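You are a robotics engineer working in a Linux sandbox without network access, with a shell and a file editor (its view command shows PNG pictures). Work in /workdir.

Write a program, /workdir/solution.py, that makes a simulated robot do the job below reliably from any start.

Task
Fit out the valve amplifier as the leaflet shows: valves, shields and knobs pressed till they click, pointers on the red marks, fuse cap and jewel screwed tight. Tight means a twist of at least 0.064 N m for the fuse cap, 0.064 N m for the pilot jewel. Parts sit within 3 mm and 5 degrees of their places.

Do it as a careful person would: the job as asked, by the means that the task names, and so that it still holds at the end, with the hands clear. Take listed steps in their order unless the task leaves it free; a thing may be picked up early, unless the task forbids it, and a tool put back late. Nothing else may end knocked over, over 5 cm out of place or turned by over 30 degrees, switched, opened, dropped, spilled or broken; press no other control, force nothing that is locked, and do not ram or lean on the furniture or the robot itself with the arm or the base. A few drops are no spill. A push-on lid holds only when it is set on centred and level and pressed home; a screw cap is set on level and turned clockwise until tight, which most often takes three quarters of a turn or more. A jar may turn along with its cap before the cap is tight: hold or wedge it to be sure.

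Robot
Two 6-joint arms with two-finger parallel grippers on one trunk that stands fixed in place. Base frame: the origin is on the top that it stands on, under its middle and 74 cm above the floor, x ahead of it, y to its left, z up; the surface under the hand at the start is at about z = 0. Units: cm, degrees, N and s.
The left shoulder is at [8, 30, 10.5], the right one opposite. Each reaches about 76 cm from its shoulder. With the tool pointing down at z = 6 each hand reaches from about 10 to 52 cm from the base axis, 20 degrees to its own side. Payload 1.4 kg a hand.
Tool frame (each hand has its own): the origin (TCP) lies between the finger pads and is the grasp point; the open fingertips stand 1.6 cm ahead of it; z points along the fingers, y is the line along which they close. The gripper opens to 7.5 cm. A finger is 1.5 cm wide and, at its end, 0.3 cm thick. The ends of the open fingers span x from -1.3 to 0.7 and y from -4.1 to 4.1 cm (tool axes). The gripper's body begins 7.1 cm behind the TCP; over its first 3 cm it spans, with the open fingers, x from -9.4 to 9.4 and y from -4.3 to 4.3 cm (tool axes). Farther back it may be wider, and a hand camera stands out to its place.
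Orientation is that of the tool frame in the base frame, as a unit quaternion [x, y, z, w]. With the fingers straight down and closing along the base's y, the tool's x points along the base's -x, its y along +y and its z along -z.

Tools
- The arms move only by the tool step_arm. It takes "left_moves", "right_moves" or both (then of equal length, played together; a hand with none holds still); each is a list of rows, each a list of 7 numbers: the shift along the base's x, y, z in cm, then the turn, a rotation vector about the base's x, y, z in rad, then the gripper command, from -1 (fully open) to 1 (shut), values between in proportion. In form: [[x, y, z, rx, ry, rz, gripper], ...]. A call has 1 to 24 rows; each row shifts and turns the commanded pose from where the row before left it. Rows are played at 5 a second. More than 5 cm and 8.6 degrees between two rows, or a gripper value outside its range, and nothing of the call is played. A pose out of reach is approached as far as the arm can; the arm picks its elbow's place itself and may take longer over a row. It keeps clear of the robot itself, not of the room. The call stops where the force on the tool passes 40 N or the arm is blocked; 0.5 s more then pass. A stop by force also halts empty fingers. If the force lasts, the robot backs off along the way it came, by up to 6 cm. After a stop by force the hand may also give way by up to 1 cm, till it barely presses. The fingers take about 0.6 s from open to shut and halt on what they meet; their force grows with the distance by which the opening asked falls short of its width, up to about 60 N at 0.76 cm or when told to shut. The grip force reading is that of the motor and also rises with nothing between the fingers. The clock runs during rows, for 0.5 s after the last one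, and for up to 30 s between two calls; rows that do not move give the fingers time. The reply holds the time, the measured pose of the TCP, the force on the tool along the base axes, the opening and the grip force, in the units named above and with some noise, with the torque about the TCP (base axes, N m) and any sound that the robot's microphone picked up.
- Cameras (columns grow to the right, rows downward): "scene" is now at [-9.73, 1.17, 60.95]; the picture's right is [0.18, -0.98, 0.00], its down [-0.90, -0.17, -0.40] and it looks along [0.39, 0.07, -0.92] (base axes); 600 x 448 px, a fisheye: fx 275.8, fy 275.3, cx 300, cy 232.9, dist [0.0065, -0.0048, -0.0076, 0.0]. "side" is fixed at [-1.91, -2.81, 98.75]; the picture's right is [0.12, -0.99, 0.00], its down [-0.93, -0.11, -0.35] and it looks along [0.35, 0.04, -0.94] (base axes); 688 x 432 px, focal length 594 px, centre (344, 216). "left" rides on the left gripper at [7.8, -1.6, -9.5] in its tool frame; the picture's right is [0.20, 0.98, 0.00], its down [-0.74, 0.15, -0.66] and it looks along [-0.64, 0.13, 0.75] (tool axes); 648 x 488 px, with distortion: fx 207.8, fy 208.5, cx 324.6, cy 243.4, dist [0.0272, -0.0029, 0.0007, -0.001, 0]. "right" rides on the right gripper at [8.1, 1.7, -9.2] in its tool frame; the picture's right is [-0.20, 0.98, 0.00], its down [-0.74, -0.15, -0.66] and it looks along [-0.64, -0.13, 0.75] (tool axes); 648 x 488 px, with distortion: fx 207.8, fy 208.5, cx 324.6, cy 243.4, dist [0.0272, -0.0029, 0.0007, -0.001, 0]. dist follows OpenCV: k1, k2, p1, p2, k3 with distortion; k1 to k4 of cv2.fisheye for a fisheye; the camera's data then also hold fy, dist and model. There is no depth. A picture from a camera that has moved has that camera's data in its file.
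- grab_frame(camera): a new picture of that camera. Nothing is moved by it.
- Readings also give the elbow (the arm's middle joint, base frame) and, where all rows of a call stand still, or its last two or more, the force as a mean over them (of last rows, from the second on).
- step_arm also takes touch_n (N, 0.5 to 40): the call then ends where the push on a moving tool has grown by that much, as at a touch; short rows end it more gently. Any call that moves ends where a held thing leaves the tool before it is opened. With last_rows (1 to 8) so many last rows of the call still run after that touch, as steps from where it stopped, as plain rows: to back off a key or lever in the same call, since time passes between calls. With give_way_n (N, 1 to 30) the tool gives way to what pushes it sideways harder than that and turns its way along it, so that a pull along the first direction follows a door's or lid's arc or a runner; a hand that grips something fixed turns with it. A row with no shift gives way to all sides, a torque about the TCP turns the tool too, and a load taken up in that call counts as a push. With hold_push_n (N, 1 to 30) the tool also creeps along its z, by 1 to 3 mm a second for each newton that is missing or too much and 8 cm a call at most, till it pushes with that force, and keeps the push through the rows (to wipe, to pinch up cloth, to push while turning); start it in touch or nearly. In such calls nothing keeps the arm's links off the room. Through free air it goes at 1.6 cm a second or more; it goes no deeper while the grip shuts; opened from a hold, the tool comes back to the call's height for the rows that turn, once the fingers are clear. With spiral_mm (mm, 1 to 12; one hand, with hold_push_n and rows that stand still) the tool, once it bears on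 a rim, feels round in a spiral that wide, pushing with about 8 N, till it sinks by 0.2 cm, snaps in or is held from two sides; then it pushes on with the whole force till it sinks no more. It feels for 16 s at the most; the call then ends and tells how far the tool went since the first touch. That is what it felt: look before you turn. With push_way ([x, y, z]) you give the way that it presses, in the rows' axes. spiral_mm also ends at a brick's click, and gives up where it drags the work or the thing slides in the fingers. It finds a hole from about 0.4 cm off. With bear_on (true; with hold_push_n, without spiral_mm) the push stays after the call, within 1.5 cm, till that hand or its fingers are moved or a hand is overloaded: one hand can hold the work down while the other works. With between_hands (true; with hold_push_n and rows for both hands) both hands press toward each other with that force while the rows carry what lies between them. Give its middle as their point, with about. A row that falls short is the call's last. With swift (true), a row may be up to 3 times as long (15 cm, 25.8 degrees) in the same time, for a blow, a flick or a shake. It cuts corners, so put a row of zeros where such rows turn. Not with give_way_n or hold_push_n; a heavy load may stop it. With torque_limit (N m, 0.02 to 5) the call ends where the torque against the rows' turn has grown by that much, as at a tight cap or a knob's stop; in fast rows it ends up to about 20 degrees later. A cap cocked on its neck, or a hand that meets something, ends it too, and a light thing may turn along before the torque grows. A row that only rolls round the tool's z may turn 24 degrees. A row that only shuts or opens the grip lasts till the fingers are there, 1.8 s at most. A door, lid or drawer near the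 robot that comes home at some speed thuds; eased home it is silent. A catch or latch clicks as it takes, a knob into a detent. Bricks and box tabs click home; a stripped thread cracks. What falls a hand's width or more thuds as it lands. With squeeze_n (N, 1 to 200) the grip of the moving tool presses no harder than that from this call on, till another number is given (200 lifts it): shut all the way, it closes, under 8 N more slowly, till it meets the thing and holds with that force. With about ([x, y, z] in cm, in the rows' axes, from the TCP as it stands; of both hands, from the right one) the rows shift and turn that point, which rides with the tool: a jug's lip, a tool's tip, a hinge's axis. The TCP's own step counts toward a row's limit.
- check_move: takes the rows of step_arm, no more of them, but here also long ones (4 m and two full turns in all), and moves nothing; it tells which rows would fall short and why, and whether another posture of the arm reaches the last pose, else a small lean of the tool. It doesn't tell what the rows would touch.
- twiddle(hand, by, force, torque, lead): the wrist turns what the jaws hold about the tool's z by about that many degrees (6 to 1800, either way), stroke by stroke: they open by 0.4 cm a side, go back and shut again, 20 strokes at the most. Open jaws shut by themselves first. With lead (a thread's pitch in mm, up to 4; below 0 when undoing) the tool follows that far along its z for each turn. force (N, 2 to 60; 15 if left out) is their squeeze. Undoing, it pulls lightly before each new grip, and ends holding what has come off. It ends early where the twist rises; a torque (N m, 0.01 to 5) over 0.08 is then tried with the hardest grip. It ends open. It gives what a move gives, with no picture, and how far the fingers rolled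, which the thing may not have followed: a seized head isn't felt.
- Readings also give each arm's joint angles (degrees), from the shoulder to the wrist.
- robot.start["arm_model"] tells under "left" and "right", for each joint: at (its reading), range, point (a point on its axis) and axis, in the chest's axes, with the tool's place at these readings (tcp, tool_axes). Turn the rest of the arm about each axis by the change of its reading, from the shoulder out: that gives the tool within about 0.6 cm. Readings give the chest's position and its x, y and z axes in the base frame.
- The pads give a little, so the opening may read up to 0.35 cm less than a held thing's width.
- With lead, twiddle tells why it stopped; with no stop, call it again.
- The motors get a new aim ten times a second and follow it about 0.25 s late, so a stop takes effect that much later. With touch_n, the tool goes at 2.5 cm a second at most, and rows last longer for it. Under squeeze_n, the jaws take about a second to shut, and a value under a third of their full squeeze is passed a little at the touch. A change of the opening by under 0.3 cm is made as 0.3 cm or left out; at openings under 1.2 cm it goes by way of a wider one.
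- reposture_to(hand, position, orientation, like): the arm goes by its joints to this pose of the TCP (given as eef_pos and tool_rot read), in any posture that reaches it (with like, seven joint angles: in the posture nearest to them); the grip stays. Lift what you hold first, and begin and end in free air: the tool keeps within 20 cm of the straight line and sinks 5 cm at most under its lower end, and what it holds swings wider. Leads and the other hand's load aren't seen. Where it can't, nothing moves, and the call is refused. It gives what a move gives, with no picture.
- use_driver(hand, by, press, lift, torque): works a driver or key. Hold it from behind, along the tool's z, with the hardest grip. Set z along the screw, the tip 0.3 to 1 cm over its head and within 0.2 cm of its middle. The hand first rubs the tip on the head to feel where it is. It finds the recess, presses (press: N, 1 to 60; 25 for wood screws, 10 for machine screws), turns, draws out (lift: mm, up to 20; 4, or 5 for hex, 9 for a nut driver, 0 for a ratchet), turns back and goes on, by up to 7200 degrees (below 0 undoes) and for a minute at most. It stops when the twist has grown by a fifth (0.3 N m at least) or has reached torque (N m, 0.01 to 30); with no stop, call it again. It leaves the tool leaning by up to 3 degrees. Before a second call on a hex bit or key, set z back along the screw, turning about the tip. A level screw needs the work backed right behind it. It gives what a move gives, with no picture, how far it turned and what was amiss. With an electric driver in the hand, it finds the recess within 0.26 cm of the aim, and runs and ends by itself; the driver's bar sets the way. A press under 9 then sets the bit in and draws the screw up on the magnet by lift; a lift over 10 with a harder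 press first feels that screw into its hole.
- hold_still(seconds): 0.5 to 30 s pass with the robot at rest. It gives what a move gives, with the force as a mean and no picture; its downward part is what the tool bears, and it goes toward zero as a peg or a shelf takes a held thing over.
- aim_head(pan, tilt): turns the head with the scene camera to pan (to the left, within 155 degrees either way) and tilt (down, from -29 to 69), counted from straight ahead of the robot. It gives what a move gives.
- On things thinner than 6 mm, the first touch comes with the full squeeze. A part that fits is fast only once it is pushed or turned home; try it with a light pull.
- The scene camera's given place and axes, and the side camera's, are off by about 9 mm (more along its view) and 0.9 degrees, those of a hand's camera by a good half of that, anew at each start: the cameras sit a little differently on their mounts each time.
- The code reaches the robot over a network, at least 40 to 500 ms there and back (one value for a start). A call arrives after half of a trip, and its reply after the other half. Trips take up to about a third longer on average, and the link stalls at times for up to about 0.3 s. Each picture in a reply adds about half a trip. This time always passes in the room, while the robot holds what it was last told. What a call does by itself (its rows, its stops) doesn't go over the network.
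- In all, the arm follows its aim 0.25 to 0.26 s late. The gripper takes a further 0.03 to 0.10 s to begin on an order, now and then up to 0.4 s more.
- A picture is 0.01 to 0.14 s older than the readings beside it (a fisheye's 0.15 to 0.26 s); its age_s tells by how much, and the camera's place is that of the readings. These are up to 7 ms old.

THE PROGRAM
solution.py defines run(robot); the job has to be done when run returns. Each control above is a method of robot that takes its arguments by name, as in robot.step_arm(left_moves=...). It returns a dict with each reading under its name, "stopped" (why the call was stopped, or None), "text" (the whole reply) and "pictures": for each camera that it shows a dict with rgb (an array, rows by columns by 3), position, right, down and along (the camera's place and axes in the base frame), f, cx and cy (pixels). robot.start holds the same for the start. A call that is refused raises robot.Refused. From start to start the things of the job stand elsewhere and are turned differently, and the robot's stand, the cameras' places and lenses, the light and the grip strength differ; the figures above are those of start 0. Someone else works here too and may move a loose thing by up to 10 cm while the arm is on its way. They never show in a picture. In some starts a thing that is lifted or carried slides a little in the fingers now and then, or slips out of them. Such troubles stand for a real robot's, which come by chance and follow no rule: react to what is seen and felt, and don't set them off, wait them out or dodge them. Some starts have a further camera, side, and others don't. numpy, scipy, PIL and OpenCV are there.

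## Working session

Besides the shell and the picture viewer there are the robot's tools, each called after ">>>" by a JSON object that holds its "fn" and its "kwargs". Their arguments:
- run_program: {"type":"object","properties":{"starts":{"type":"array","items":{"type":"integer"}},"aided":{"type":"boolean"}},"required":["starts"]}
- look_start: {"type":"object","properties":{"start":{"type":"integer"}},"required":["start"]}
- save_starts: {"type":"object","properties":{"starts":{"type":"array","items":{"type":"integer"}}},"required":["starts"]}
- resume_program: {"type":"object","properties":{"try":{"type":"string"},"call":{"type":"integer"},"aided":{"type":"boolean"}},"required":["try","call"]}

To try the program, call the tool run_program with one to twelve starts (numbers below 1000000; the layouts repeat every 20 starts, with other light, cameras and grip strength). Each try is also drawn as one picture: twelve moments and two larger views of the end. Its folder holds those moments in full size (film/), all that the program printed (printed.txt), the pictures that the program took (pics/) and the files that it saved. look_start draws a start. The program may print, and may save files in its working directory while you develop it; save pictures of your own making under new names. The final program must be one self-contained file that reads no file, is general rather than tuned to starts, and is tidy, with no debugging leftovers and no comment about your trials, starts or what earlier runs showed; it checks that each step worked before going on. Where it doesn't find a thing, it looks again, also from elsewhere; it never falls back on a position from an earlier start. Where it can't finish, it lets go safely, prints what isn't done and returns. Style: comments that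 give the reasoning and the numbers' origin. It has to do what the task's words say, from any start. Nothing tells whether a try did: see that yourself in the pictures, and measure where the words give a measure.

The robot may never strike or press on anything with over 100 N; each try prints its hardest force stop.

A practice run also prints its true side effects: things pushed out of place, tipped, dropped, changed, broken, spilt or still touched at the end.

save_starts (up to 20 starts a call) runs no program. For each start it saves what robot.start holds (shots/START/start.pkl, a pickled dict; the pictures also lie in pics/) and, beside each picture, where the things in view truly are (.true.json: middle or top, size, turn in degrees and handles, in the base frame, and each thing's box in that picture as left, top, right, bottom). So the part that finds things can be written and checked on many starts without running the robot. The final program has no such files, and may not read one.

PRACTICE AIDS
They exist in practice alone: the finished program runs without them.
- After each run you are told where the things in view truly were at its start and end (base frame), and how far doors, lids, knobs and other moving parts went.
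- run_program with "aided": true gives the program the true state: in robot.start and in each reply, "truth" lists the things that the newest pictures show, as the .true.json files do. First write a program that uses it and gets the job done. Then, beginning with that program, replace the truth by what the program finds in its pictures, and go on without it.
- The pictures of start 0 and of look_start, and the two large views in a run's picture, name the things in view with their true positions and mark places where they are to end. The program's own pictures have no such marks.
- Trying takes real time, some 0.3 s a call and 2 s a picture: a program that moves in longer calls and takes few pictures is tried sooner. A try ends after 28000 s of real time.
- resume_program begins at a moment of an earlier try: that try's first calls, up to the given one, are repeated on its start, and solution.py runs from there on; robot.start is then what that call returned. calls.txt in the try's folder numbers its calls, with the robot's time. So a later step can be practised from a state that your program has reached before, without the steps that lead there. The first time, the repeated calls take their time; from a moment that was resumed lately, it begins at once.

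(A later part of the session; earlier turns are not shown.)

View /workdir/tmp/a.png

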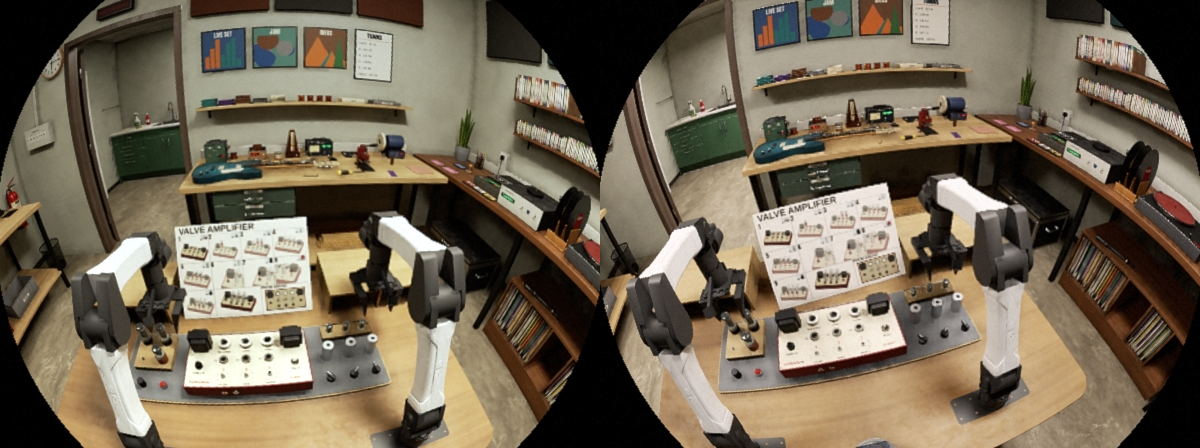

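>>> {"fn": "look_start", "kwargs": {"start": 3}}

```text
clock: 0.0
left_eef_pos: [30.61, 29.54, 11.82]
left_tool_rot: [0.0, 1.0, -0.004, -0.004]
left_contact_force: [-0.2, -0.4, 0.0]
left_moment: [0.02, 0.01, 0.0]
left_gripper_width: 7.5
left_grip_force: 0.0
left_joint angles: [0.6, 4.4, 0.0, 101.7, 74.4, 89.5, 0.7]
left_elbow: [9.99, 29.98, 36.79]
right_eef_pos: [39.73, -29.48, 11.9]
right_tool_rot: [0.001, 1.0, 0.004, -0.016]
right_contact_force: [0.1, 0.1, -1.2]
right_moment: [0.0, 0.01, -0.01]
right_gripper_width: 7.5
right_grip_force: 0.0
right_joint angles: [0.6, 26.3, 0.0, 73.8, 81.7, 89.5, 0.7]
right_elbow: [19.69, -29.9, 34.2]
chest position: [0.02, 0.0, 10.51]
chest axes: [[1.0, 0.0, 0.0], [0.0, 1.0, 0.0], [0.0, 0.0, 1.0]]
head pan, tilt: [19.1, 64.8]
pictures: runs/002_start3/pics/000_scene.png, runs/002_start3/pics/000_right.png, runs/002_start3/pics/000_left.png, runs/002_start3/pics/000_side.png
```

```bash
cd /workdir; cat > solution.py <<'E'
import numpy as np, pickle
from scipy.spatial.transform import Rotation as Rot
DOWN=Rot.from_quat([0,1,0,0])
def run(robot):
    st={'r':robot.start}
    cmd={h:[np.array(robot.start[h+'_eef_pos']),Rot.from_quat(robot.start[h+'_tool_rot'])] for h in('left','right')}
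    def go(h,p,R,g=-1):
        p0,R0=cmd[h]
        d=np.array(p)-p0; w=(R*R0.inv()).as_rotvec()
        n=int(max(np.linalg.norm(d)/2.5,np.linalg.norm(w)/0.12))+1
        rows=[[*(d/n),*(w/n),g]]*n
        r=robot.step_arm(**{h+'_moves':rows})
        cmd[h]=[np.array(p,float),R]
        print(h,'->',p,'got',r[h+'_eef_pos'],np.degrees((Rot.from_quat(r[h+'_tool_rot'])*R.inv()).as_rotvec()).round(1),r['stopped'],list(r['pictures']),r['clock'],r[h+'_contact_force'])
        return r
    def pic(c):
        r=robot.grab_frame(camera=c); print('pic',c,r.get('clock'),list(r)); return r
    r=go('left',[39.6,29.5,22],DOWN); print(r['text'])
    go('right',[39.6,-29.5,22],DOWN)
    r=pic('left');print(r['text'])
    pic('right')
    for p,a in [([38,10,30],-45),([42,10,24],-50),([42,0,24],-50),([42,-6,26],-50),([44,8,32],-60),([44,-3,32],-60),([42,-4,18],-35),([42,8,18],-35)]:
        go('left',p,Rot.from_euler('y',a,degrees=True)*DOWN); pic('left')
    for p in [[38,2,22],[38,2,14],[34,2,12],[34,10,14],[34,-7,14],[34,-7,20]]:
        go('left',p,DOWN); pic('left')
    go('left',[34,29.5,22],DOWN); pic('left')
    go('left',[30,29.5,10],DOWN); pic('left')
    go('right',[32,-25.5,12],DOWN); pic('right')
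    go('right',[42,-26.5,10],DOWN); pic('right')
    robot.aim_head(pan=0,tilt=55); pic('scene')
E
```

```text
(no output)
```

>>> {"fn": "run_program", "kwargs": {"starts": [6]}}

```text
start 6: the program ran to its end; ended at 40 s after 42 calls; force stops 3, the hardest at 42 N; side effects: none; picture: runs/003_start6/film.png
truly, at the start (base frame, cm): amplifier chassis middle [32.5, 2.0, 6.4], turned -90.0 degrees; mains fuse middle [34.5, 33.0, 2.7], turned -90.0 degrees; rectifier valve middle [34.5, 26.5, 5.6], turned -90.0 degrees; power valve middle [41.0, 33.0, 6.3], turned -90.0 degrees; power valve middle [41.0, 26.5, 6.3], turned -90.0 degrees; preamp valve middle [41.5, -21.5, 3.8], turned -90.0 degrees; preamp valve middle [41.5, -26.5, 3.8], turned -90.0 degrees; preamp valve middle [41.5, -31.5, 3.8], turned -90.0 degrees; valve shield middle [34.0, -19.5, 4.0], turned -90.0 degrees; valve shield middle [34.0, -25.7, 4.0], turned -90.0 degrees; valve shield middle [34.0, -31.9, 4.0], turned -90.0 degrees; fuse cap middle [26.8, 32.0, 2.5], turned -90.0 degrees; pilot jewel middle [26.8, 25.5, 2.1], turned -90.0 degrees; pointer knob middle [27.0, -19.1, 2.2], turned -55.0 degrees; pointer knob middle [26.9, -25.6, 2.2], turned -140.0 degrees; pointer knob middle [27.0, -31.5, 2.2], turned -75.0 degrees
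truly, at the end (base frame, cm): amplifier chassis middle [32.9, 3.0, 6.4], turned -89.0 degrees; rectifier valve middle [34.5, 26.5, 5.6], turned -90.0 degrees; power valve middle [41.0, 33.0, 6.3], turned -90.0 degrees; power valve middle [41.0, 26.5, 6.3], turned -90.0 degrees; preamp valve middle [41.5, -21.4, 3.8], turned -88.0 degrees; preamp valve middle [41.5, -26.5, 3.8], turned -90.0 degrees; preamp valve middle [41.9, -32.0, 4.2], turned -78.0 degrees; valve shield middle [34.0, -19.5, 4.0], turned -90.0 degrees; valve shield middle [34.0, -25.7, 4.0], turned -90.0 degrees; valve shield middle [36.6, -31.5, 3.5], turned -77.0 degrees; fuse cap middle [26.8, 32.0, 2.5], turned -90.0 degrees; pilot jewel middle [26.8, 25.5, 2.1], turned -90.0 degrees; pointer knob middle [27.0, -19.1, 2.2], turned -55.0 degrees; pointer knob middle [26.9, -25.6, 2.2], turned -140.0 degrees; pointer knob middle [27.0, -31.5, 2.2], turned -75.0 degrees; amplifier job board middle [34.0, 2.0, 1.5], turned -90.0 degrees
ext', 'taken', 'pictures']
left -> [44, -3, 32] got [43.81, -2.92, 25.46] [-0.6  0.3 -0.8] None [] 14.6 [-2.6, 5.4, -4.6]
pic left None ['stopped', 'text', 'taken', 'pictures']
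left -> [42, -4, 18] got [42.11, -4.28, 12.14] [-1.  -1.  -0.2] None [] 16.7 [-0.3, -0.6, 1.3]
pic left None ['stopped', 'text', 'taken', 'pictures']
left -> [42, 8, 18] got [41.91, 7.9, 11.01] [0.2 0.7 0.2] None [] 18.6 [5.0, -5.1, 2.8]
pic left None ['stopped', 'text', 'taken', 'pictures']
left -> [38, 2, 22] got [38.94, 3.76, 14.61] [-0.3 -8.8  0.2] None [] 20.5 [-6.3, 5.5, -3.3]
pic left None ['stopped', 'text', 'taken', 'pictures']
left -> [38, 2, 14] got [38.88, 3.8, 9.46] [ -1.4 -10.2   0.3] None [] 22.2 [3.7, -2.6, 14.7]
pic left None ['stopped', 'text', 'taken', 'pictures']
left -> [34, 2, 12] got [38.41, 3.7, 9.35] [ -2.3 -19.2   0.1] None [] 23.5 [4.4, 1.3, 19.0]
pic left None ['stopped', 'text', 'taken', 'pictures']
left -> [34, 10, 14] got [38.47, 5.96, 10.09] [-13. -19.   0.] None [] 25.3 [4.1, -12.8, 12.5]
pic left None ['stopped', 'text', 'taken', 'pictures']
left -> [34, -7, 14] got [36.78, 1.74, 9.0] [ 11.6 -11.4   0.8] None [] 27.6 [-0.6, 20.2, 5.4]
pic left None ['stopped', 'text', 'taken', 'pictures']
left -> [34, -7, 20] got [37.17, 2.43, 9.52] [ 15.2 -10.5  -4.1] stopped in row 3 (left hand): the force on the tool passed its limit at 40 N (the readings are from after the stop); the commanded pose is now the measured one [] 29.2 [5.3, -5.2, 2.4]
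pic left None ['stopped', 'text', 'taken', 'pictures']
left -> [34, 29.5, 22] got [38.49, 6.89, 12.79] [-24.9 -14.1  -1.6] stopped in row 11 (left hand): the force on the tool passed its limit at 42 N (the readings are from after the stop); the commanded pose is now the measured one [] 32.2 [-4.9, 2.5, -2.3]
pic left None ['stopped', 'text', 'taken', 'pictures']
left -> [30, 29.5, 10] got [40.5, 3.75, 8.07] [-29.9 -32.9  -6.1] None [] 34.3 [0.5, 0.0, 17.4]
pic left None ['stopped', 'text', 'taken', 'pictures']
right -> [32, -25.5, 12] got [34.84, -26.82, 7.99] [-3.2 -8.1  0.9] None [] 36.4 [4.4, -0.5, 19.2]
pic right None ['stopped', 'text', 'taken', 'pictures']
right -> [42, -26.5, 10] got [40.31, -26.78, 5.8] [-2.9 -2.1  0.5] stopped in row 5 (right hand): the force on the tool passed its limit at 40 N (the readings are from after the stop); the commanded pose is now the measured one [] 38.4 [4.0, 0.1, 0.2]
pic right None ['stopped', 'text', 'taken', 'pictures']
pic scene None ['stopped', 'text', 'taken', 'pictures']
```

```bash
cd /workdir; ls runs/003_start6 runs/003_start6/pics | head -80 | tr '\n' ' '; head -42 runs/003_start6/printed.txt | cut -c1-400; head -8 runs/003_start6/calls.txt | cut -c1-300
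```

```text
runs/003_start6: calls.txt film film.png pics printed.txt solution.py  runs/003_start6/pics: 000_left.json 000_left.png 000_right.json 000_right.png 000_scene.json 000_scene.png 000_side.json 000_side.png 003_left.json 003_left.png 004_right.json 004_right.png 007_left.json 007_left.png 009_left.json 009_left.png 011_left.json 011_left.png 014_left.json 014_left.png 016_left.json 016_left.png 018_left.json 018_left.png 021_left.json 021_left.png 023_left.json 023_left.png 025_left.json 025_left.png 028_left.json 028_left.png 030_left.json 030_left.png 032_left.json 032_left.png 035_left.json 035_left.png 037_left.json 037_left.png 039_left.json 039_left.png 042_left.json 042_left.png 044_right.json 044_right.png 046_right.json 046_right.png 049_scene.json 049_scene.png left -> [39.6, 29.5, 22] got [39.62, 29.51, 14.95] [-0.5  0.5  0.2] None [] 1.0 [-0.6, 0.4, -1.3]
clock: 1.0
left_eef_pos: [39.62, 29.51, 14.95]
left_tool_rot: [-0.002, 1.0, -0.004, -0.004]
left_contact_force: [-0.6, 0.4, -1.3]
left_moment: [-0.02, -0.03, -0.01]
left_gripper_width: 7.5
left_grip_force: 0.0
left_joint angles: [0.5, 25.7, 0.0, 67.5, 87.4, 89.5, 0.6]
left_elbow: [19.39, 29.9, 34.31]
left hand out of reach, approached as far as the arm can: row 2 (row 2: joint 4 at its end (1 is at the shoulder); short by 2.4 cm and 0.0 degrees)
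right_eef_pos: [39.76, -29.49, 11.91]
right_tool_rot: [0.0, 1.0, 0.003, -0.014]
right_contact_force: [0.8, -0.7, -0.1]
right_moment: [0.0, 0.0, -0.01]
right_gripper_width: 7.5
right_grip_force: 0.1
right_joint angles: [0.6, 26.2, 0.0, 73.8, 81.6, 89.5, 0.6]
right_elbow: [19.68, -29.91, 34.21]
left joints allow a turn about the tool's z of: [120.0, -120.0]
chest position: [0.0, -0.01, 10.52]
chest axes: [[1.0, 0.0, 0.0], [0.0, 1.0, 0.0], [0.0, 0.0, 1.0]]
head pan, tilt: [-8.5, 67.9]
right -> [39.6, -29.5, 22] got [39.65, -29.54, 14.63] [0.5 1.1 0. ] None [] 2.1 [-6.1, -0.1, -3.5]
pic left None ['stopped', 'text', 'taken', 'pictures']
taken
pic right None ['stopped', 'text', 'taken', 'pictures']
left -> [38, 10, 30] got [37.97, 9.98, 22.93] [-0.5  1.  -0.3] None [] 5.3 [-0.3, 1.9, -1.5]
pic left None ['stopped', 'text', 'taken', 'pictures']
left -> [42, 10, 24] got [41.67, 9.79, 17.81] [-1.3  0.2 -0.5] None [] 6.9 [1.9, -2.9, 2.8]
pic left None ['stopped', 'text', 'taken', 'pictures']
left -> [42, 0, 24] got [41.77, 0.1, 17.35] [-0.8  0.4 -0.7] None [] 8.8 [-3.6, 6.7, -3.7]
pic left None ['stopped', 'text', 'taken', 'pictures']
left -> [42, -6, 26] got [41.85, -5.91, 19.59] [-0.9  0.5 -0.8] None [] 10.4 [-3.9, 8.3, -4.2]
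pic left None ['stopped', 'text', 'taken', 'pictures']
left -> [44, 8, 32] got [43.81, 7.9, 24.92] [ 0.   0.9 -0.3] None [] 12.7 [1.4, -3.2, 1.9]
pic left None ['stopped', 'text', 'taken', 'pictures']
left -> [44, -3, 32] got [43.81, -2.92, 25.46] [-0.6  0.3 -0.8] None [] 14.6 [-2.6, 5.4, -4.6]
pic left None ['stopped', 'text', 'taken', 'pictures']
left -> [42, -4, 18] got [42.11, -4.28, 12.14] [-1.  -1.  -0.2] None [] 16.7 [-0.3, -0.6, 1.3]
pic left None ['stopped', 'text', 'taken', 'pictures']
left -> [42, 8, 18] got [41.91, 7.9, 11.01] [0.2 0.7 0.2] None [] 18.6 [5.0, -5.1, 2.8]
1 1.0 s step_arm
2 2.1 s step_arm
3 2.2 s grab_frame
4 2.5 s grab_frame
5 5.3 s step_arm
6 5.5 s grab_frame
7 6.9 s step_arm
8 7.1 s grab_frame
```

```bash
cd /workdir; cat > tmp/mont.py <<'E'
import cv2,numpy as np,sys
def mont(files,out,cols=2,rot=True,scale=1,crop=None,label=True):
    ims=[]
    for f in files:
        a=cv2.imread(f) if isinstance(f,str) else f
        if crop: a=a[crop[1]:crop[3],crop[0]:crop[2]]
        if rot: a=a[::-1,::-1].copy()
        if scale!=1: a=cv2.resize(a,None,fx=scale,fy=scale,interpolation=cv2.INTER_CUBIC if scale>1 else cv2.INTER_AREA)
        if label and isinstance(f,str): cv2.putText(a,f.split('/')[-1][:-4],(4,14),0,0.5,(0,255,0),1)
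        ims.append(a)
    H=max(i.shape[0] for i in ims);W=max(i.shape[1] for i in ims)
    ims=[cv2.copyMakeBorder(i,0,H-i.shape[0],0,W-i.shape[1],0) for i in ims]
    while len(ims)%cols: ims.append(ims[0]*0)
    cv2.imwrite(out,np.vstack([np.hstack(ims[i:i+cols]) for i in range(0,len(ims),cols)]))
E
python3 -c "
import sys;sys.path.insert(0,'tmp')
from mont import *
mont([f'runs/003_start6/pics/{n:03d}_left.png' for n in (9,11,14,16,18,21)],'tmp/a.png')
"
```

```text
(no output)
```

View /workdir/tmp/a.png

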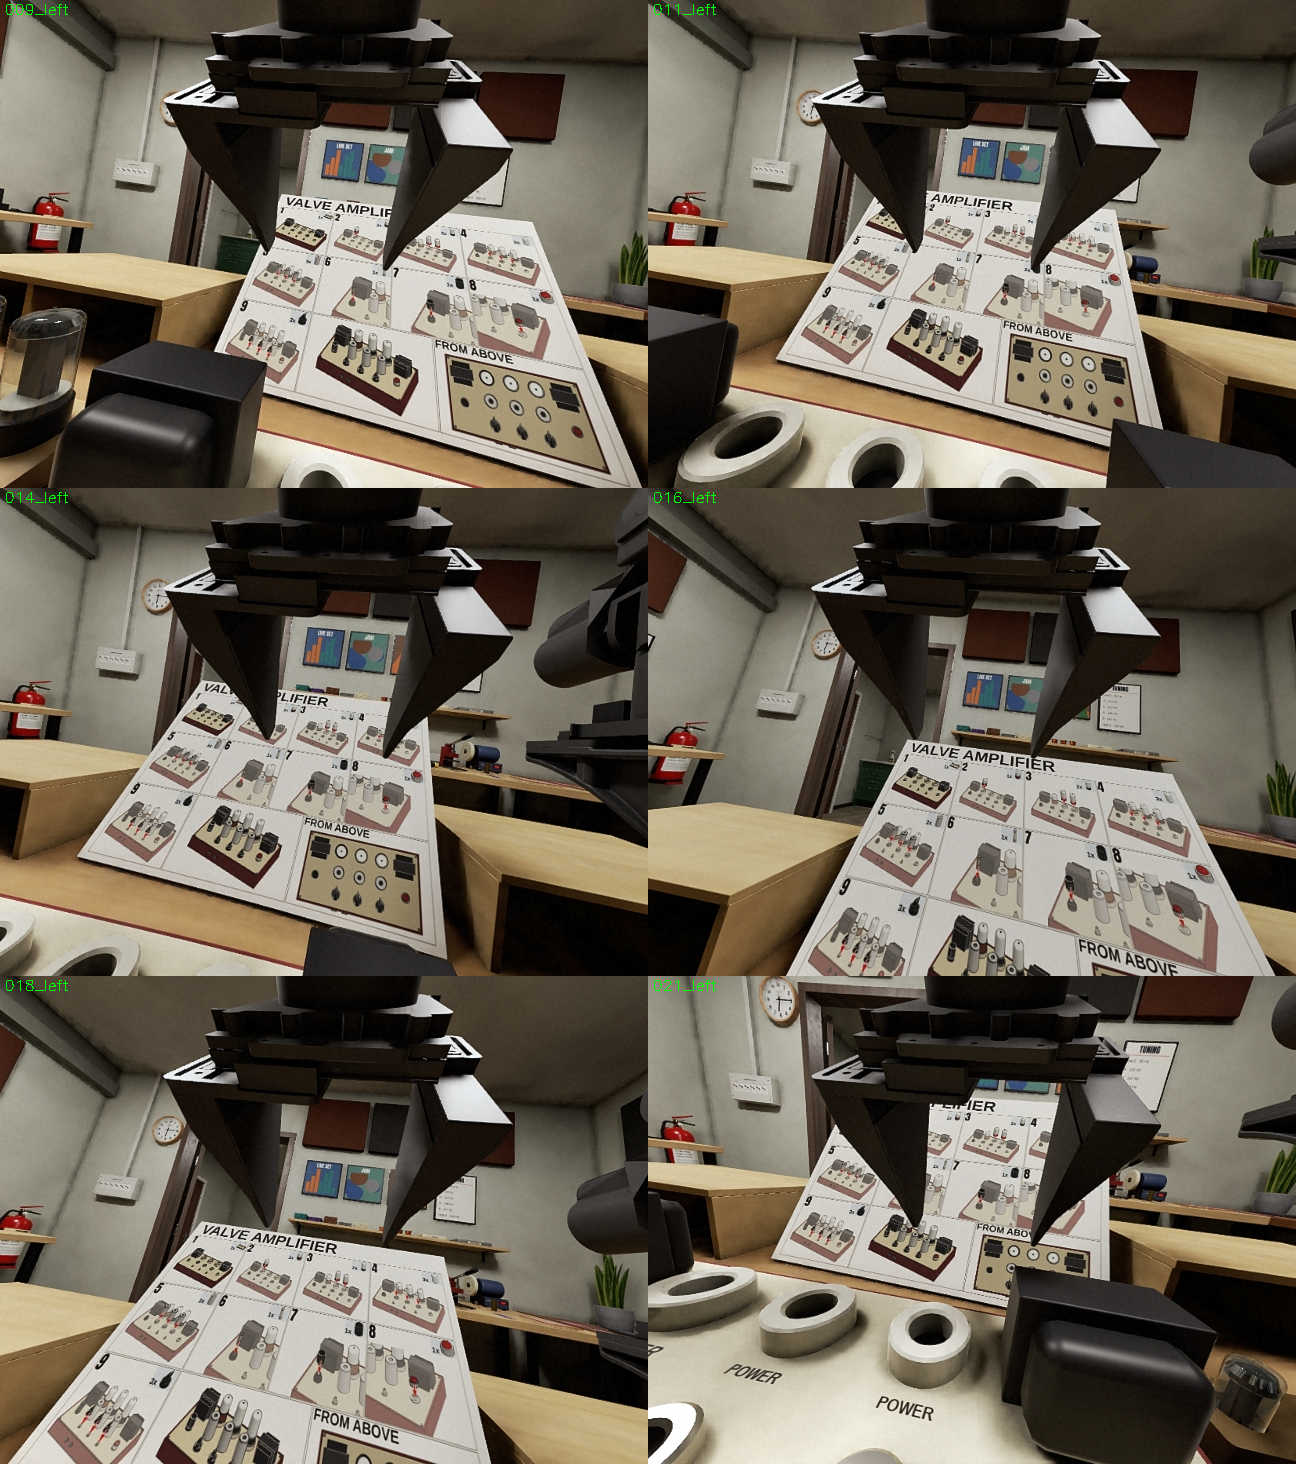

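```bash
cd /workdir; cat > tmp/kin.py <<'E'
import numpy as np,pickle
from scipy.spatial.transform import Rotation as Rot
from scipy.optimize import least_squares
class Arm:
    def __init__(s,start,h):
        m=start['arm_model'][h]; idx=[0,1,3,4,5,6]; s.idx=idx
        c=np.array([0,0,10.5])
        s.at=np.array(m['at'])[idx]; s.rng=np.array(m['range'])[idx]
        s.pt=np.array(m['point'])[idx]+c; s.ax=np.array(m['axis'])[idx]; s.ax/=np.linalg.norm(s.ax,axis=1)[:,None]
        s.tcp=np.array(m['tcp'])+c; s.R=Rot.from_matrix(np.array(m['tool_axes']).T).as_matrix()
    def fk(s,q):
        R=np.eye(3);t=np.zeros(3);P=[];A=[]
        for i in range(6):
            P.append(R@s.pt[i]+t);A.append(R@s.ax[i])
            Ri=Rot.from_rotvec(s.ax[i]*np.radians(q[i]-s.at[i])).as_matrix()
            t=t+R@(s.pt[i]-Ri@s.pt[i]);R=R@Ri
        return R@s.tcp+t,R@s.R,np.array(P),np.array(A)
    def ik(s,p,R,q=None):
        q=s.at.copy() if q is None else np.array(q,float)
        for _ in range(40):
            p1,R1,P,A=s.fk(q)
            e=np.r_[p-p1,Rot.from_matrix(R@R1.T).as_rotvec()*20]
            if np.abs(e).max()<1e-3: break
            J=np.vstack([np.cross(A,p1-P).T,A.T*20])
            dq=np.linalg.solve(J.T@J+0.01*np.eye(6),J.T@e)
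            q+=np.degrees(dq)*min(1,0.4/np.abs(dq).max())
        return q
E
python3 -c "
import sys;sys.path.insert(0,'tmp')
from kin import *
np.set_printoptions(precision=1,suppress=True)
s=pickle.load(open('shots/6/start.pkl','rb'))
a=Arm(s,'left')
D=Rot.from_quat([0,1,0,0]).as_matrix()
print(a.fk([0.5, 25.7, 67.5, 87.4, 89.5, 0.6])[0])
for r in range(16,62,4):
    row=[]
    for z in (4,8,12,14,16,18,20):
        q=a.ik(np.array([6+r,30,z]),D); row.append(q[3])
    print(r,np.array(row),q)
"; sed -n 1,200p runs/003_start6/pics/011_left.json
```

```text
[39.6 29.5 14.9]
16 [57.  67.  76.3 80.8 85.2 89.6 94.1] [ -0.  -12.3  98.2  94.1  90.   -0. ]
20 [55.7 65.3 74.6 79.1 83.7 88.2 92.8] [-0.  -3.9 91.1 92.8 90.  -0. ]
24 [56.  65.2 74.3 78.9 83.4 88.1 92.9] [-0.   4.8 82.3 92.9 90.  -0. ]
28 [57.6 66.5 75.4 80.  84.7 89.5 94.5] [-0.  14.1 71.3 94.5 90.   0. ]
32 [60.5 69.1 78.  82.7 87.6 92.8 98.5] [ 0.  24.8 56.8 98.5 90.   0. ]
36 [ 64.7  73.2  82.5  87.5  93.1  99.5 108. ] [  0.  40.  32. 108.  90.   0.]
40 [ 70.7  79.7  90.3  97.2 111.  106.8 108.5] [  0.   45.9  25.6 108.5  90.    0. ]
44 [ 80.4  93.1  99.  100.8 102.6 104.4 106. ] [  0.   48.4  25.6 106.   90.    0. ]
48 [ 87.2  93.3  97.   98.8 100.5 102.2 103.8] [  0.   50.6  25.6 103.8  90.    0. ]
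52 [ 87.6  91.7  95.3  97.   98.7 100.3 101.8] [  0.   52.5  25.6 101.8  90.    0. ]
56 [ 86.9  90.4  93.8  95.5  97.1  98.6 100.1] [  0.   54.2  25.6 100.1  90.    0. ]
60 [86.  89.4 92.6 94.2 95.7 97.2 98.7] [ 0.  55.7 25.6 98.7 90.   0. ]
{"position": [29.47, -1.35, 17.6], "right": [-0.1188, 0.9787, -0.1679], "down": [-0.0212, 0.1664, 0.9858], "along": [0.9927, 0.1206, 0.0011], "f": 207.8, "cx": 324.6, "cy": 243.4, "fy": 208.5, "dist": [0.0272, -0.0029, 0.0007, -0.001, 0], "model": "radial", "age_s": 0.033}
```

```bash
cd /workdir; python3 -c "
import sys;sys.path.insert(0,'tmp')
from mont import *
mont([f'runs/003_start6/pics/{n}.png' for n in ('025_left','028_left','003_left','004_right')],'tmp/a.png')
"
```

```text
(no output)
```

View /workdir/tmp/a.png

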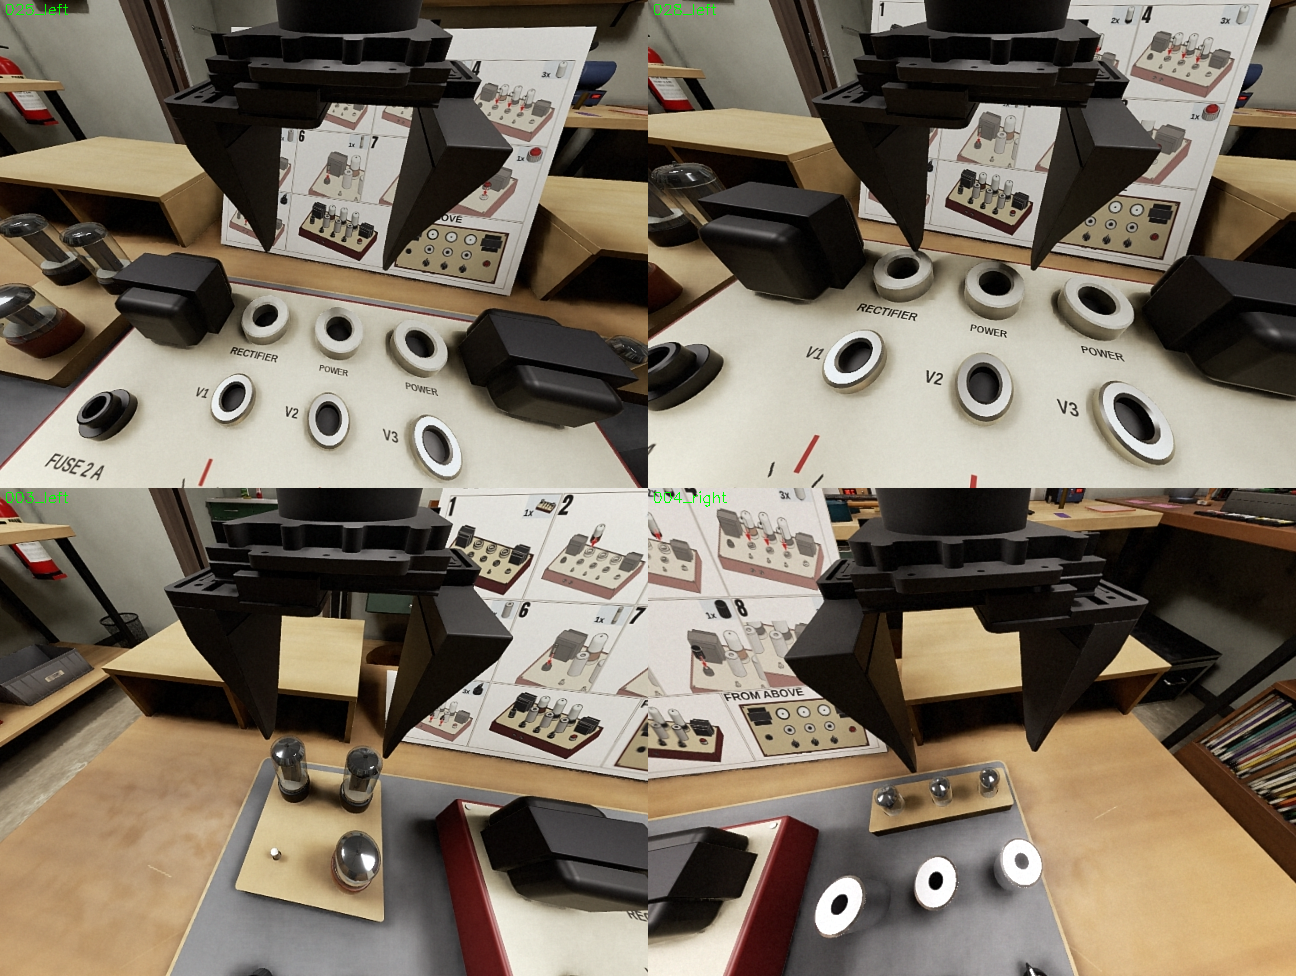

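View /workdir/runs/003_start6/film.png

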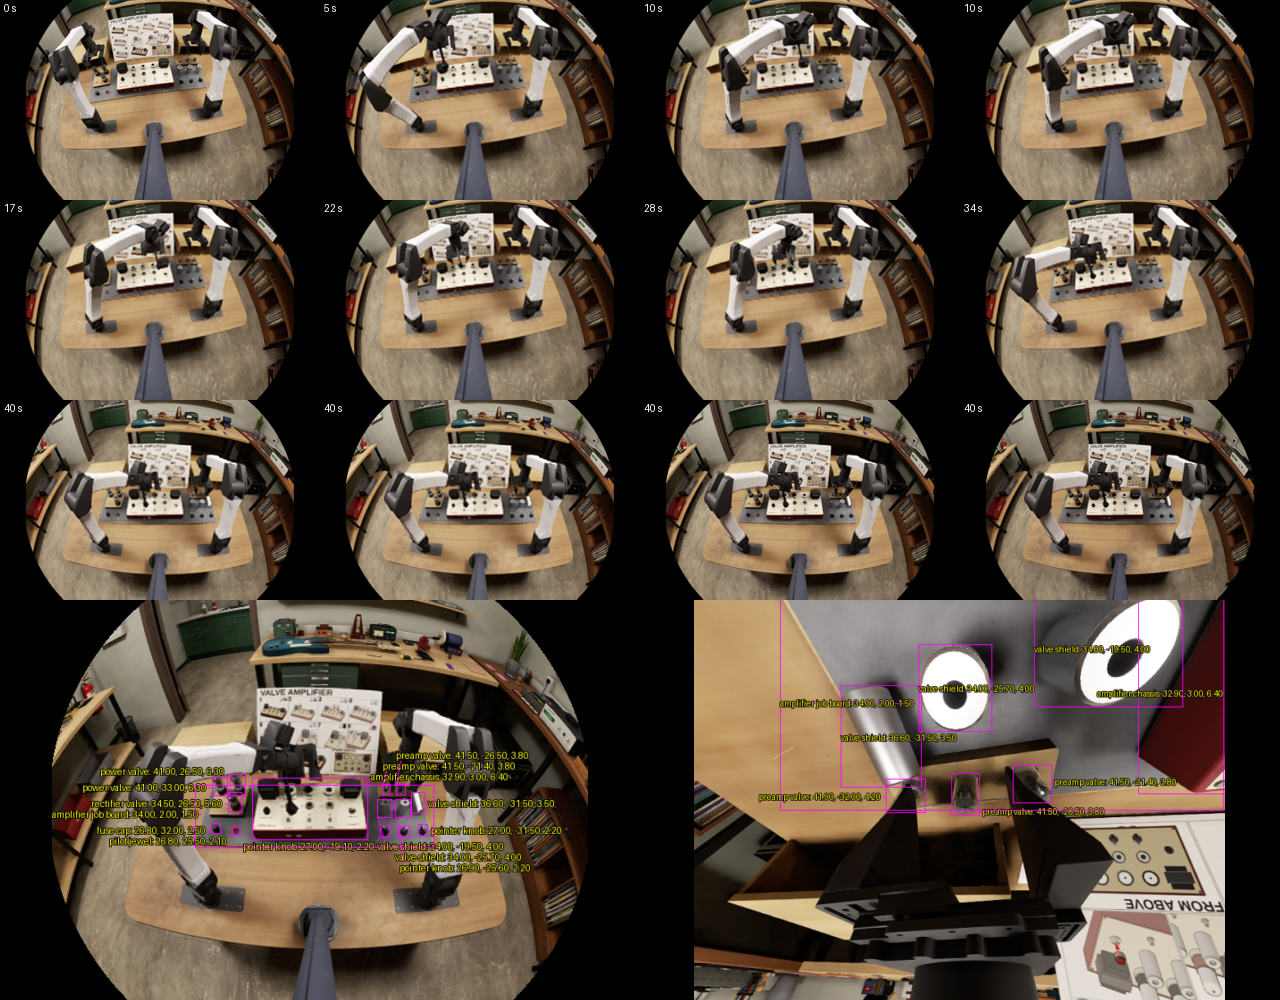

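```bash
cd /workdir; ls runs/003_start6/film; python3 -c "
import json,glob
names={}
for f in glob.glob('shots/*/pics/*.true.json'):
    d=json.load(open(f))
    for t in d['things']: names.setdefault(t['name'],t)
    ks=set(d)
print(ks)
for n,t in names.items(): print({k:v for k,v in t.items() if k!='box'})
"
```

```text
00_0s.png
01_5s.png
02_10s.png
03_10s.png
04_17s.png
05_22s.png
06_28s.png
07_34s.png
08_40s.png
09_40s.png
10_40s.png
11_40s.png
{'things', 'time_s'}
{'name': 'amplifier chassis', 'centre': [32.5, 2.0, 6.4], 'size': [32.0, 17.0, 10.6], 'yaw': -90.0, 'tilt': 0, 'foot_top_z': [1.1, 11.7]}
{'name': 'mains fuse', 'centre': [34.5, 33.0, 2.7], 'size': [0.6, 0.6, 3.2], 'yaw': -90.0, 'tilt': 0, 'foot_top_z': [1.1, 4.3]}
{'name': 'rectifier valve', 'centre': [34.5, 26.5, 5.6], 'size': [3.3, 3.3, 7.8], 'yaw': -90.0, 'tilt': 0, 'foot_top_z': [1.7, 9.5]}
{'name': 'power valve', 'centre': [41.0, 33.0, 6.3], 'size': [3.3, 3.3, 9.2], 'yaw': -90.0, 'tilt': 0, 'foot_top_z': [1.7, 10.9]}
{'name': 'preamp valve', 'centre': [41.5, -21.5, 3.8], 'size': [2.1, 2.1, 5.3], 'yaw': -90.0, 'tilt': 0, 'foot_top_z': [1.1, 6.4]}
{'name': 'valve shield', 'centre': [34.0, -19.5, 4.0], 'size': [3.0, 3.0, 5.8], 'yaw': -90.0, 'tilt': 0, 'foot_top_z': [1.1, 7.0]}
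{'name': 'fuse cap', 'centre': [26.8, 32.0, 2.5], 'size': [2.1, 2.1, 2.7], 'yaw': -90.0, 'tilt': 0, 'foot_top_z': [1.1, 3.8]}
{'name': 'pilot jewel', 'centre': [26.8, 25.5, 2.1], 'size': [2.1, 2.1, 1.9], 'yaw': -90.0, 'tilt': 0, 'foot_top_z': [1.1, 3.0]}
{'name': 'pointer knob', 'centre': [27.0, -19.1, 2.2], 'size': [2.3, 3.1, 2.2], 'yaw': -55.0, 'tilt': 0, 'foot_top_z': [1.1, 3.3]}
```

```bash
cd /workdir; mkdir -p dev; cat > dev/base0.py <<'E'
import numpy as np, pickle, cv2
from scipy.spatial.transform import Rotation as Rot
np.set_printoptions(precision=2,suppress=True,linewidth=200)
E
sed -n '4,$p' tmp/kin.py >> dev/base0.py
cat >> dev/base0.py <<'E'
DOWN=Rot.from_quat([0,1,0,0]).as_matrix()
def ori(tilt,az): return Rot.from_euler('yz',[-tilt,az],degrees=True).as_matrix()@DOWN
def rv(R): return Rot.from_matrix(R).as_rotvec()
LOG=[]
class H:
    def __init__(s,robot,h):
        s.robot=robot;s.h=h;s.arm=Arm(robot.start,h);s.g=-1
        s.read(robot.start);s.cp,s.cR=s.p.copy(),s.R.copy()
    def read(s,r):
        h=s.h
        s.p=np.array(r[h+'_eef_pos']);s.R=Rot.from_quat(r[h+'_tool_rot']).as_matrix();s.q=np.array(r[h+'_joint angles'])[s.arm.idx]
        s.f=np.array(r[h+'_contact_force']);s.w=r[h+'_gripper_width'];s.r=r
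    def ok(s,p,R):
        q=s.arm.ik(np.array(p,float),R,s.q);p1=s.arm.fk(q)[0]
        return np.linalg.norm(p1-p)<0.05 and (q>s.arm.rng[:,0]+1).all() and (q<s.arm.rng[:,1]-1).all(),q
    def go(s,p,R=None,g=None,step=2.0,wait=1,**kw):
        p=np.array(p,float);R=s.cR if R is None else R
        if g is not None: s.g=g
        d=p-s.cp;w=rv(R@s.cR.T)
        n=int(max(np.linalg.norm(d)/step,np.linalg.norm(w)/0.1))+1
        for i in range(1,n+1):
            ok,q=s.ok(s.cp+d*i/n,Rot.from_rotvec(w*i/n).as_matrix()@s.cR)
            if not ok: print('UNREACH',s.h,p,i,n,q);return None
        rows=[[*(d/n),*(w/n),s.g]]*n+[[0]*6+[s.g]]*wait
        while rows:
            r=s.robot.step_arm(**{s.h+'_moves':rows[:24]},**kw);rows=rows[24:]
            s.read(r)
            if r['stopped']: break
        s.cp,s.cR=p,R
        if r['stopped']: s.cp,s.cR=s.p.copy(),s.R.copy()
        print(s.h,p,'err',s.p-p,np.degrees(rv(s.R@R.T)),'f',s.f,'w',s.w,r['stopped'] or '', 'REACH' if 'reach' in r['text'] else '')
        return r
    def pic(s,tag='',cam=None):
        r=s.robot.grab_frame(camera=cam or s.h);P=r['pictures'][cam or s.h]
        LOG.append(dict(h=s.h,cam=cam or s.h,tag=tag,pic=P,p=s.p,R=s.R,q=s.q,cp=s.cp,cR=s.cR,w=s.w,truth=r.get('truth')))
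        return P
def dump(): pickle.dump(LOG,open('log.pkl','wb'))
E
cat > dev/s1.py <<'E'
LP=[(34,29.5,14.5,0,0),(28,29,14.5,0,0),(27,24,11,0,0),(28,18,15,0,0),(30,12,15,0,0),(30,12,15,0,-35),(29,6,15,3,-20),(31,2,15,10,0),(28,2,14,6,0),(33,12,11.0,0,0),(32,6,11,0,0),(32,0,11,5,0),(27,2,11,0,0),(27,-6,13,25,-30),(24,2,13,40,0),(26,10,13,40,-40),(30,12,15,20,-70),(30,12,16,20,30),(27,20,14,20,40),(28,29,16,5,0)]
RP=[(34,-26,14.5,0,0),(28,-26,14.5,0,0),(28,-26,9,0,0),(25,-25,8,0,0),(28,-26,14.5,0,0),(28,-16,15,0,0),(30,-8,15,0,0),(30,-8,15,0,35),(29,-3,15,3,20),(31,2,15,12,0),(28,2,14,8,0),(33,-8,11.0,0,0),(32,-2,11,3,0),(32,3,11,8,0),(27,2,11,0,0),(27,8,13,25,30),(24,2,13,40,0),(26,-6,13,40,40),(30,-8,15,20,70),(30,-8,16,20,-30),(27,-16,12,25,-40),(28,-29,16,5,0)]
def run(robot):
    L,R=H(robot,'left'),H(robot,'right')
    L.pic();R.pic()
    L.go([39.6,29.5,15.5],ori(10,0));R.go([39.6,-29.5,15],ori(10,0))
    for h,PP in((L,LP),(R,RP)):
        for x,y,z,t,a in PP:
            if h.go([x,y,z],ori(t,a)): h.pic()
    L.go(L.cp,g=1,wait=5);L.pic('shut');R.go(R.cp,g=1,wait=5);R.pic('shut')
    L.go(L.cp,g=0,wait=5);L.pic('half');R.go(R.cp,g=0,wait=5);R.pic('half')
    robot.aim_head(pan=0,tilt=52);L.pic(cam='scene')
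    dump()
E
cat dev/base0.py dev/s1.py > solution.py; python3 -c "
exec(open('solution.py').read())
class Rb: start=pickle.load(open('shots/6/start.pkl','rb'))
for h,PP in((H(Rb,'left'),LP),(H(Rb,'right'),RP)):
    for x,y,z,t,a in PP:
        ok,q=h.ok([x,y,z],ori(t,a))
        if not ok: print(h.h,x,y,z,t,a,q)
"
```

```text
(no output)
```

>>> {"fn": "run_program", "kwargs": {"starts": [6], "aided": true}}

```text
start 6: the program ran to its end; ended at 108 s after 98 calls; force stops 0; side effects: none; picture: runs/004_start6/film.png
truly, at the start (base frame, cm): amplifier chassis middle [32.5, 2.0, 6.4], turned -90.0 degrees; mains fuse middle [34.5, 33.0, 2.7], turned -90.0 degrees; rectifier valve middle [34.5, 26.5, 5.6], turned -90.0 degrees; power valve middle [41.0, 33.0, 6.3], turned -90.0 degrees; power valve middle [41.0, 26.5, 6.3], turned -90.0 degrees; preamp valve middle [41.5, -21.5, 3.8], turned -90.0 degrees; preamp valve middle [41.5, -26.5, 3.8], turned -90.0 degrees; preamp valve middle [41.5, -31.5, 3.8], turned -90.0 degrees; valve shield middle [34.0, -19.5, 4.0], turned -90.0 degrees; valve shield middle [34.0, -25.7, 4.0], turned -90.0 degrees; valve shield middle [34.0, -31.9, 4.0], turned -90.0 degrees; fuse cap middle [26.8, 32.0, 2.5], turned -90.0 degrees; pilot jewel middle [26.8, 25.5, 2.1], turned -90.0 degrees; pointer knob middle [27.0, -19.1, 2.2], turned -55.0 degrees; pointer knob middle [26.9, -25.6, 2.2], turned -140.0 degrees; pointer knob middle [27.0, -31.5, 2.2], turned -75.0 degrees
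truly, at the end (base frame, cm): amplifier chassis middle [32.5, 2.0, 6.4], turned -90.0 degrees; mains fuse middle [34.5, 33.0, 2.7], turned -90.0 degrees; rectifier valve middle [34.5, 26.5, 5.6], turned -90.0 degrees; power valve middle [41.0, 33.0, 6.3], turned -90.0 degrees; power valve middle [41.0, 26.5, 6.3], turned -90.0 degrees; preamp valve middle [41.5, -21.5, 3.8], turned -90.0 degrees; preamp valve middle [41.5, -26.5, 3.8], turned -90.0 degrees; preamp valve middle [41.5, -31.5, 3.8], turned -90.0 degrees; valve shield middle [34.0, -19.5, 4.0], turned -90.0 degrees; valve shield middle [34.0, -25.7, 4.0], turned -90.0 degrees; valve shield middle [34.0, -31.9, 4.0], turned -90.0 degrees; fuse cap middle [26.8, 32.0, 2.5], turned -90.0 degrees; pilot jewel middle [26.8, 25.5, 2.1], turned -90.0 degrees; pointer knob middle [27.0, -19.1, 2.2], turned -55.0 degrees; pointer knob middle [26.9, -25.6, 2.2], turned -140.0 degrees; pointer knob middle [27.0, -31.5, 2.2], turned -75.0 degrees
14.] err [ 0.05 -0.08  0.1 ] [0.15 0.45 0.07] f [ 0.7 -1.4  2.1] w 7.5  
left [28. 29. 16.] err [-0.08 -0.01  0.03] [ 0.9  -0.04  0.38] f [-2.5  0.1 -2.1] w 7.5  
right [ 34.  -26.   14.5] err [ 0.38 -0.29 -0.18] [0.11 0.   0.11] f [ 3.4 -1.1  1. ] w 7.5  
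right [ 28.  -26.   14.5] err [ 0.09 -0.24 -0.1 ] [0.11 0.8  0.23] f [ 4.  -0.8  1. ] w 7.5  
right [ 28. -26.   9.] err [ 0.07 -0.21  0.31] [ 0.23 -0.11  0.11] f [ 1.6 -0.5  1.6] w 7.5  
right [ 25. -25.   8.] err [ 0.13 -0.19  0.12] [0.11 0.69 0.23] f [ 4.  -0.5  1.3] w 7.5  
right [ 28.  -26.   14.5] err [-0.12  0.14 -0.11] [ 0.23 -0.11  0.11] f [-4.3 -0.1 -2.7] w 7.5  
right [ 28. -16.  15.] err [ 0.07 -0.06 -0.01] [0.57 0.   0.23] f [-2.3 -1.8 -1.3] w 7.5  
right [30. -8. 15.] err [-0.05 -0.23  0.06] [0.92 0.   0.23] f [-1.3 -2.3 -2.2] w 7.5  
right [30. -8. 15.] err [ 0.02 -0.02  0.11] [ 0.55  0.17 -0.7 ] f [-4.5 -4.8 -2.8] w 7.5  
right [29. -3. 15.] err [-0.14 -0.39  0.15] [0.18 0.59 0.05] f [-2.9 -4.6 -1.6] w 7.5  
right [31.  2. 15.] err [-0.17 -0.4   0.17] [0.1  0.41 0.13] f [-4.3 -5.8 -3.5] w 7.5  
right [28.  2. 14.] err [ 0.27 -0.12 -0.49] [-0.82  0.2   0.17] f [0.7 0.6 0. ] w 7.5  
right [33. -8. 11.] err [-0.23  0.52 -0.09] [-0.23  0.46 -0.11] f [1.4 3.2 1.3] w 7.5  
right [32. -2. 11.] err [ 0.02 -0.19  0.29] [0.68 0.02 0.13] f [-4.  -4.5 -1.5] w 7.5  
right [32.  3. 11.] err [ 0.05 -0.03  0.32] [ 0.92 -0.02 -0.05] f [2.4 0.5 1.7] w 7.5  
right [27.  2. 11.] err [ 0.45  0.2  -0.43] [-0.11 -0.23  0.23] f [3.3 3.3 1.6] w 7.5  
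right [27.  8. 13.] err [ 0.09 -0.01 -0.53] [-0.53  0.84 -0.26] f [ 1.5  0.7 -0.1] w 7.5  
right [24.  2. 13.] err [ 0.09  0.5  -0.33] [0.18 0.38 0.19] f [0.5 2.5 1. ] w 7.5  
right [26. -6. 13.] err [0.08 0.24 0.05] [-0.29  0.21 -0.12] f [0.4 2.6 1.3] w 7.5  
right [30. -8. 15.] err [-0.08  0.1   0.04] [-0.03 -0.28  0.01] f [-3.4 -2.  -3.4] w 7.5  
right [30. -8. 16.] err [-0.05 -0.07  0.15] [0.27 0.15 0.04] f [-1.8 -3.7 -3.1] w 7.5  
right [ 27. -16.  12.] err [0.02 0.23 0.12] [-0.06  0.7   0.28] f [-1.2  1.7 -0.2] w 7.5  
right [ 28. -29.  16.] err [-0.02  0.02  0.09] [-0.34 -0.5  -0.01] f [-3.   0.2 -2.5] w 7.5  
left [28. 29. 16.] err [0.06 0.04 0.14] [ 0.56 -0.27  0.37] f [-0.3 -0.5 -0.5] w 0.0  
right [ 28. -29.  16.] err [0.01 0.04 0.08] [-0.22 -0.16 -0.12] f [-2.5  0.5 -2.5] w 0.0  
left [28. 29. 16.] err [0.06 0.04 0.14] [ 0.56 -0.27  0.37] f [-0.3 -0.9 -0.4] w 3.8  
right [ 28. -29.  16.] err [0.01 0.05 0.1 ] [ 0.   -0.04 -0.11] f [-1.3  1.4 -1.3] w 3.8
```

```bash
cd /workdir; ls runs/004_start6; python3 -c "
import sys;sys.path.insert(0,'tmp')
from mont import *
import pickle
L=pickle.load(open('runs/004_start6/log.pkl','rb'))
print(len(L), L[3]['truth'][0] if L[3]['truth'] else None)
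f=lambda i:L[i]['pic']['rgb'][...,::-1].copy()
mont([f(i) for i in (4,7,12,14,25,38)],'tmp/a.png')
"
```

```text
calls.txt
film
film.png
log.pkl
pics
printed.txt
solution.py
49 {'name': 'amplifier chassis', 'centre': [32.5, 2.0, 6.4], 'size': [32.0, 17.0, 10.6], 'yaw': -90.0, 'tilt': 0, 'foot_top_z': [1.1, 11.7]}
```

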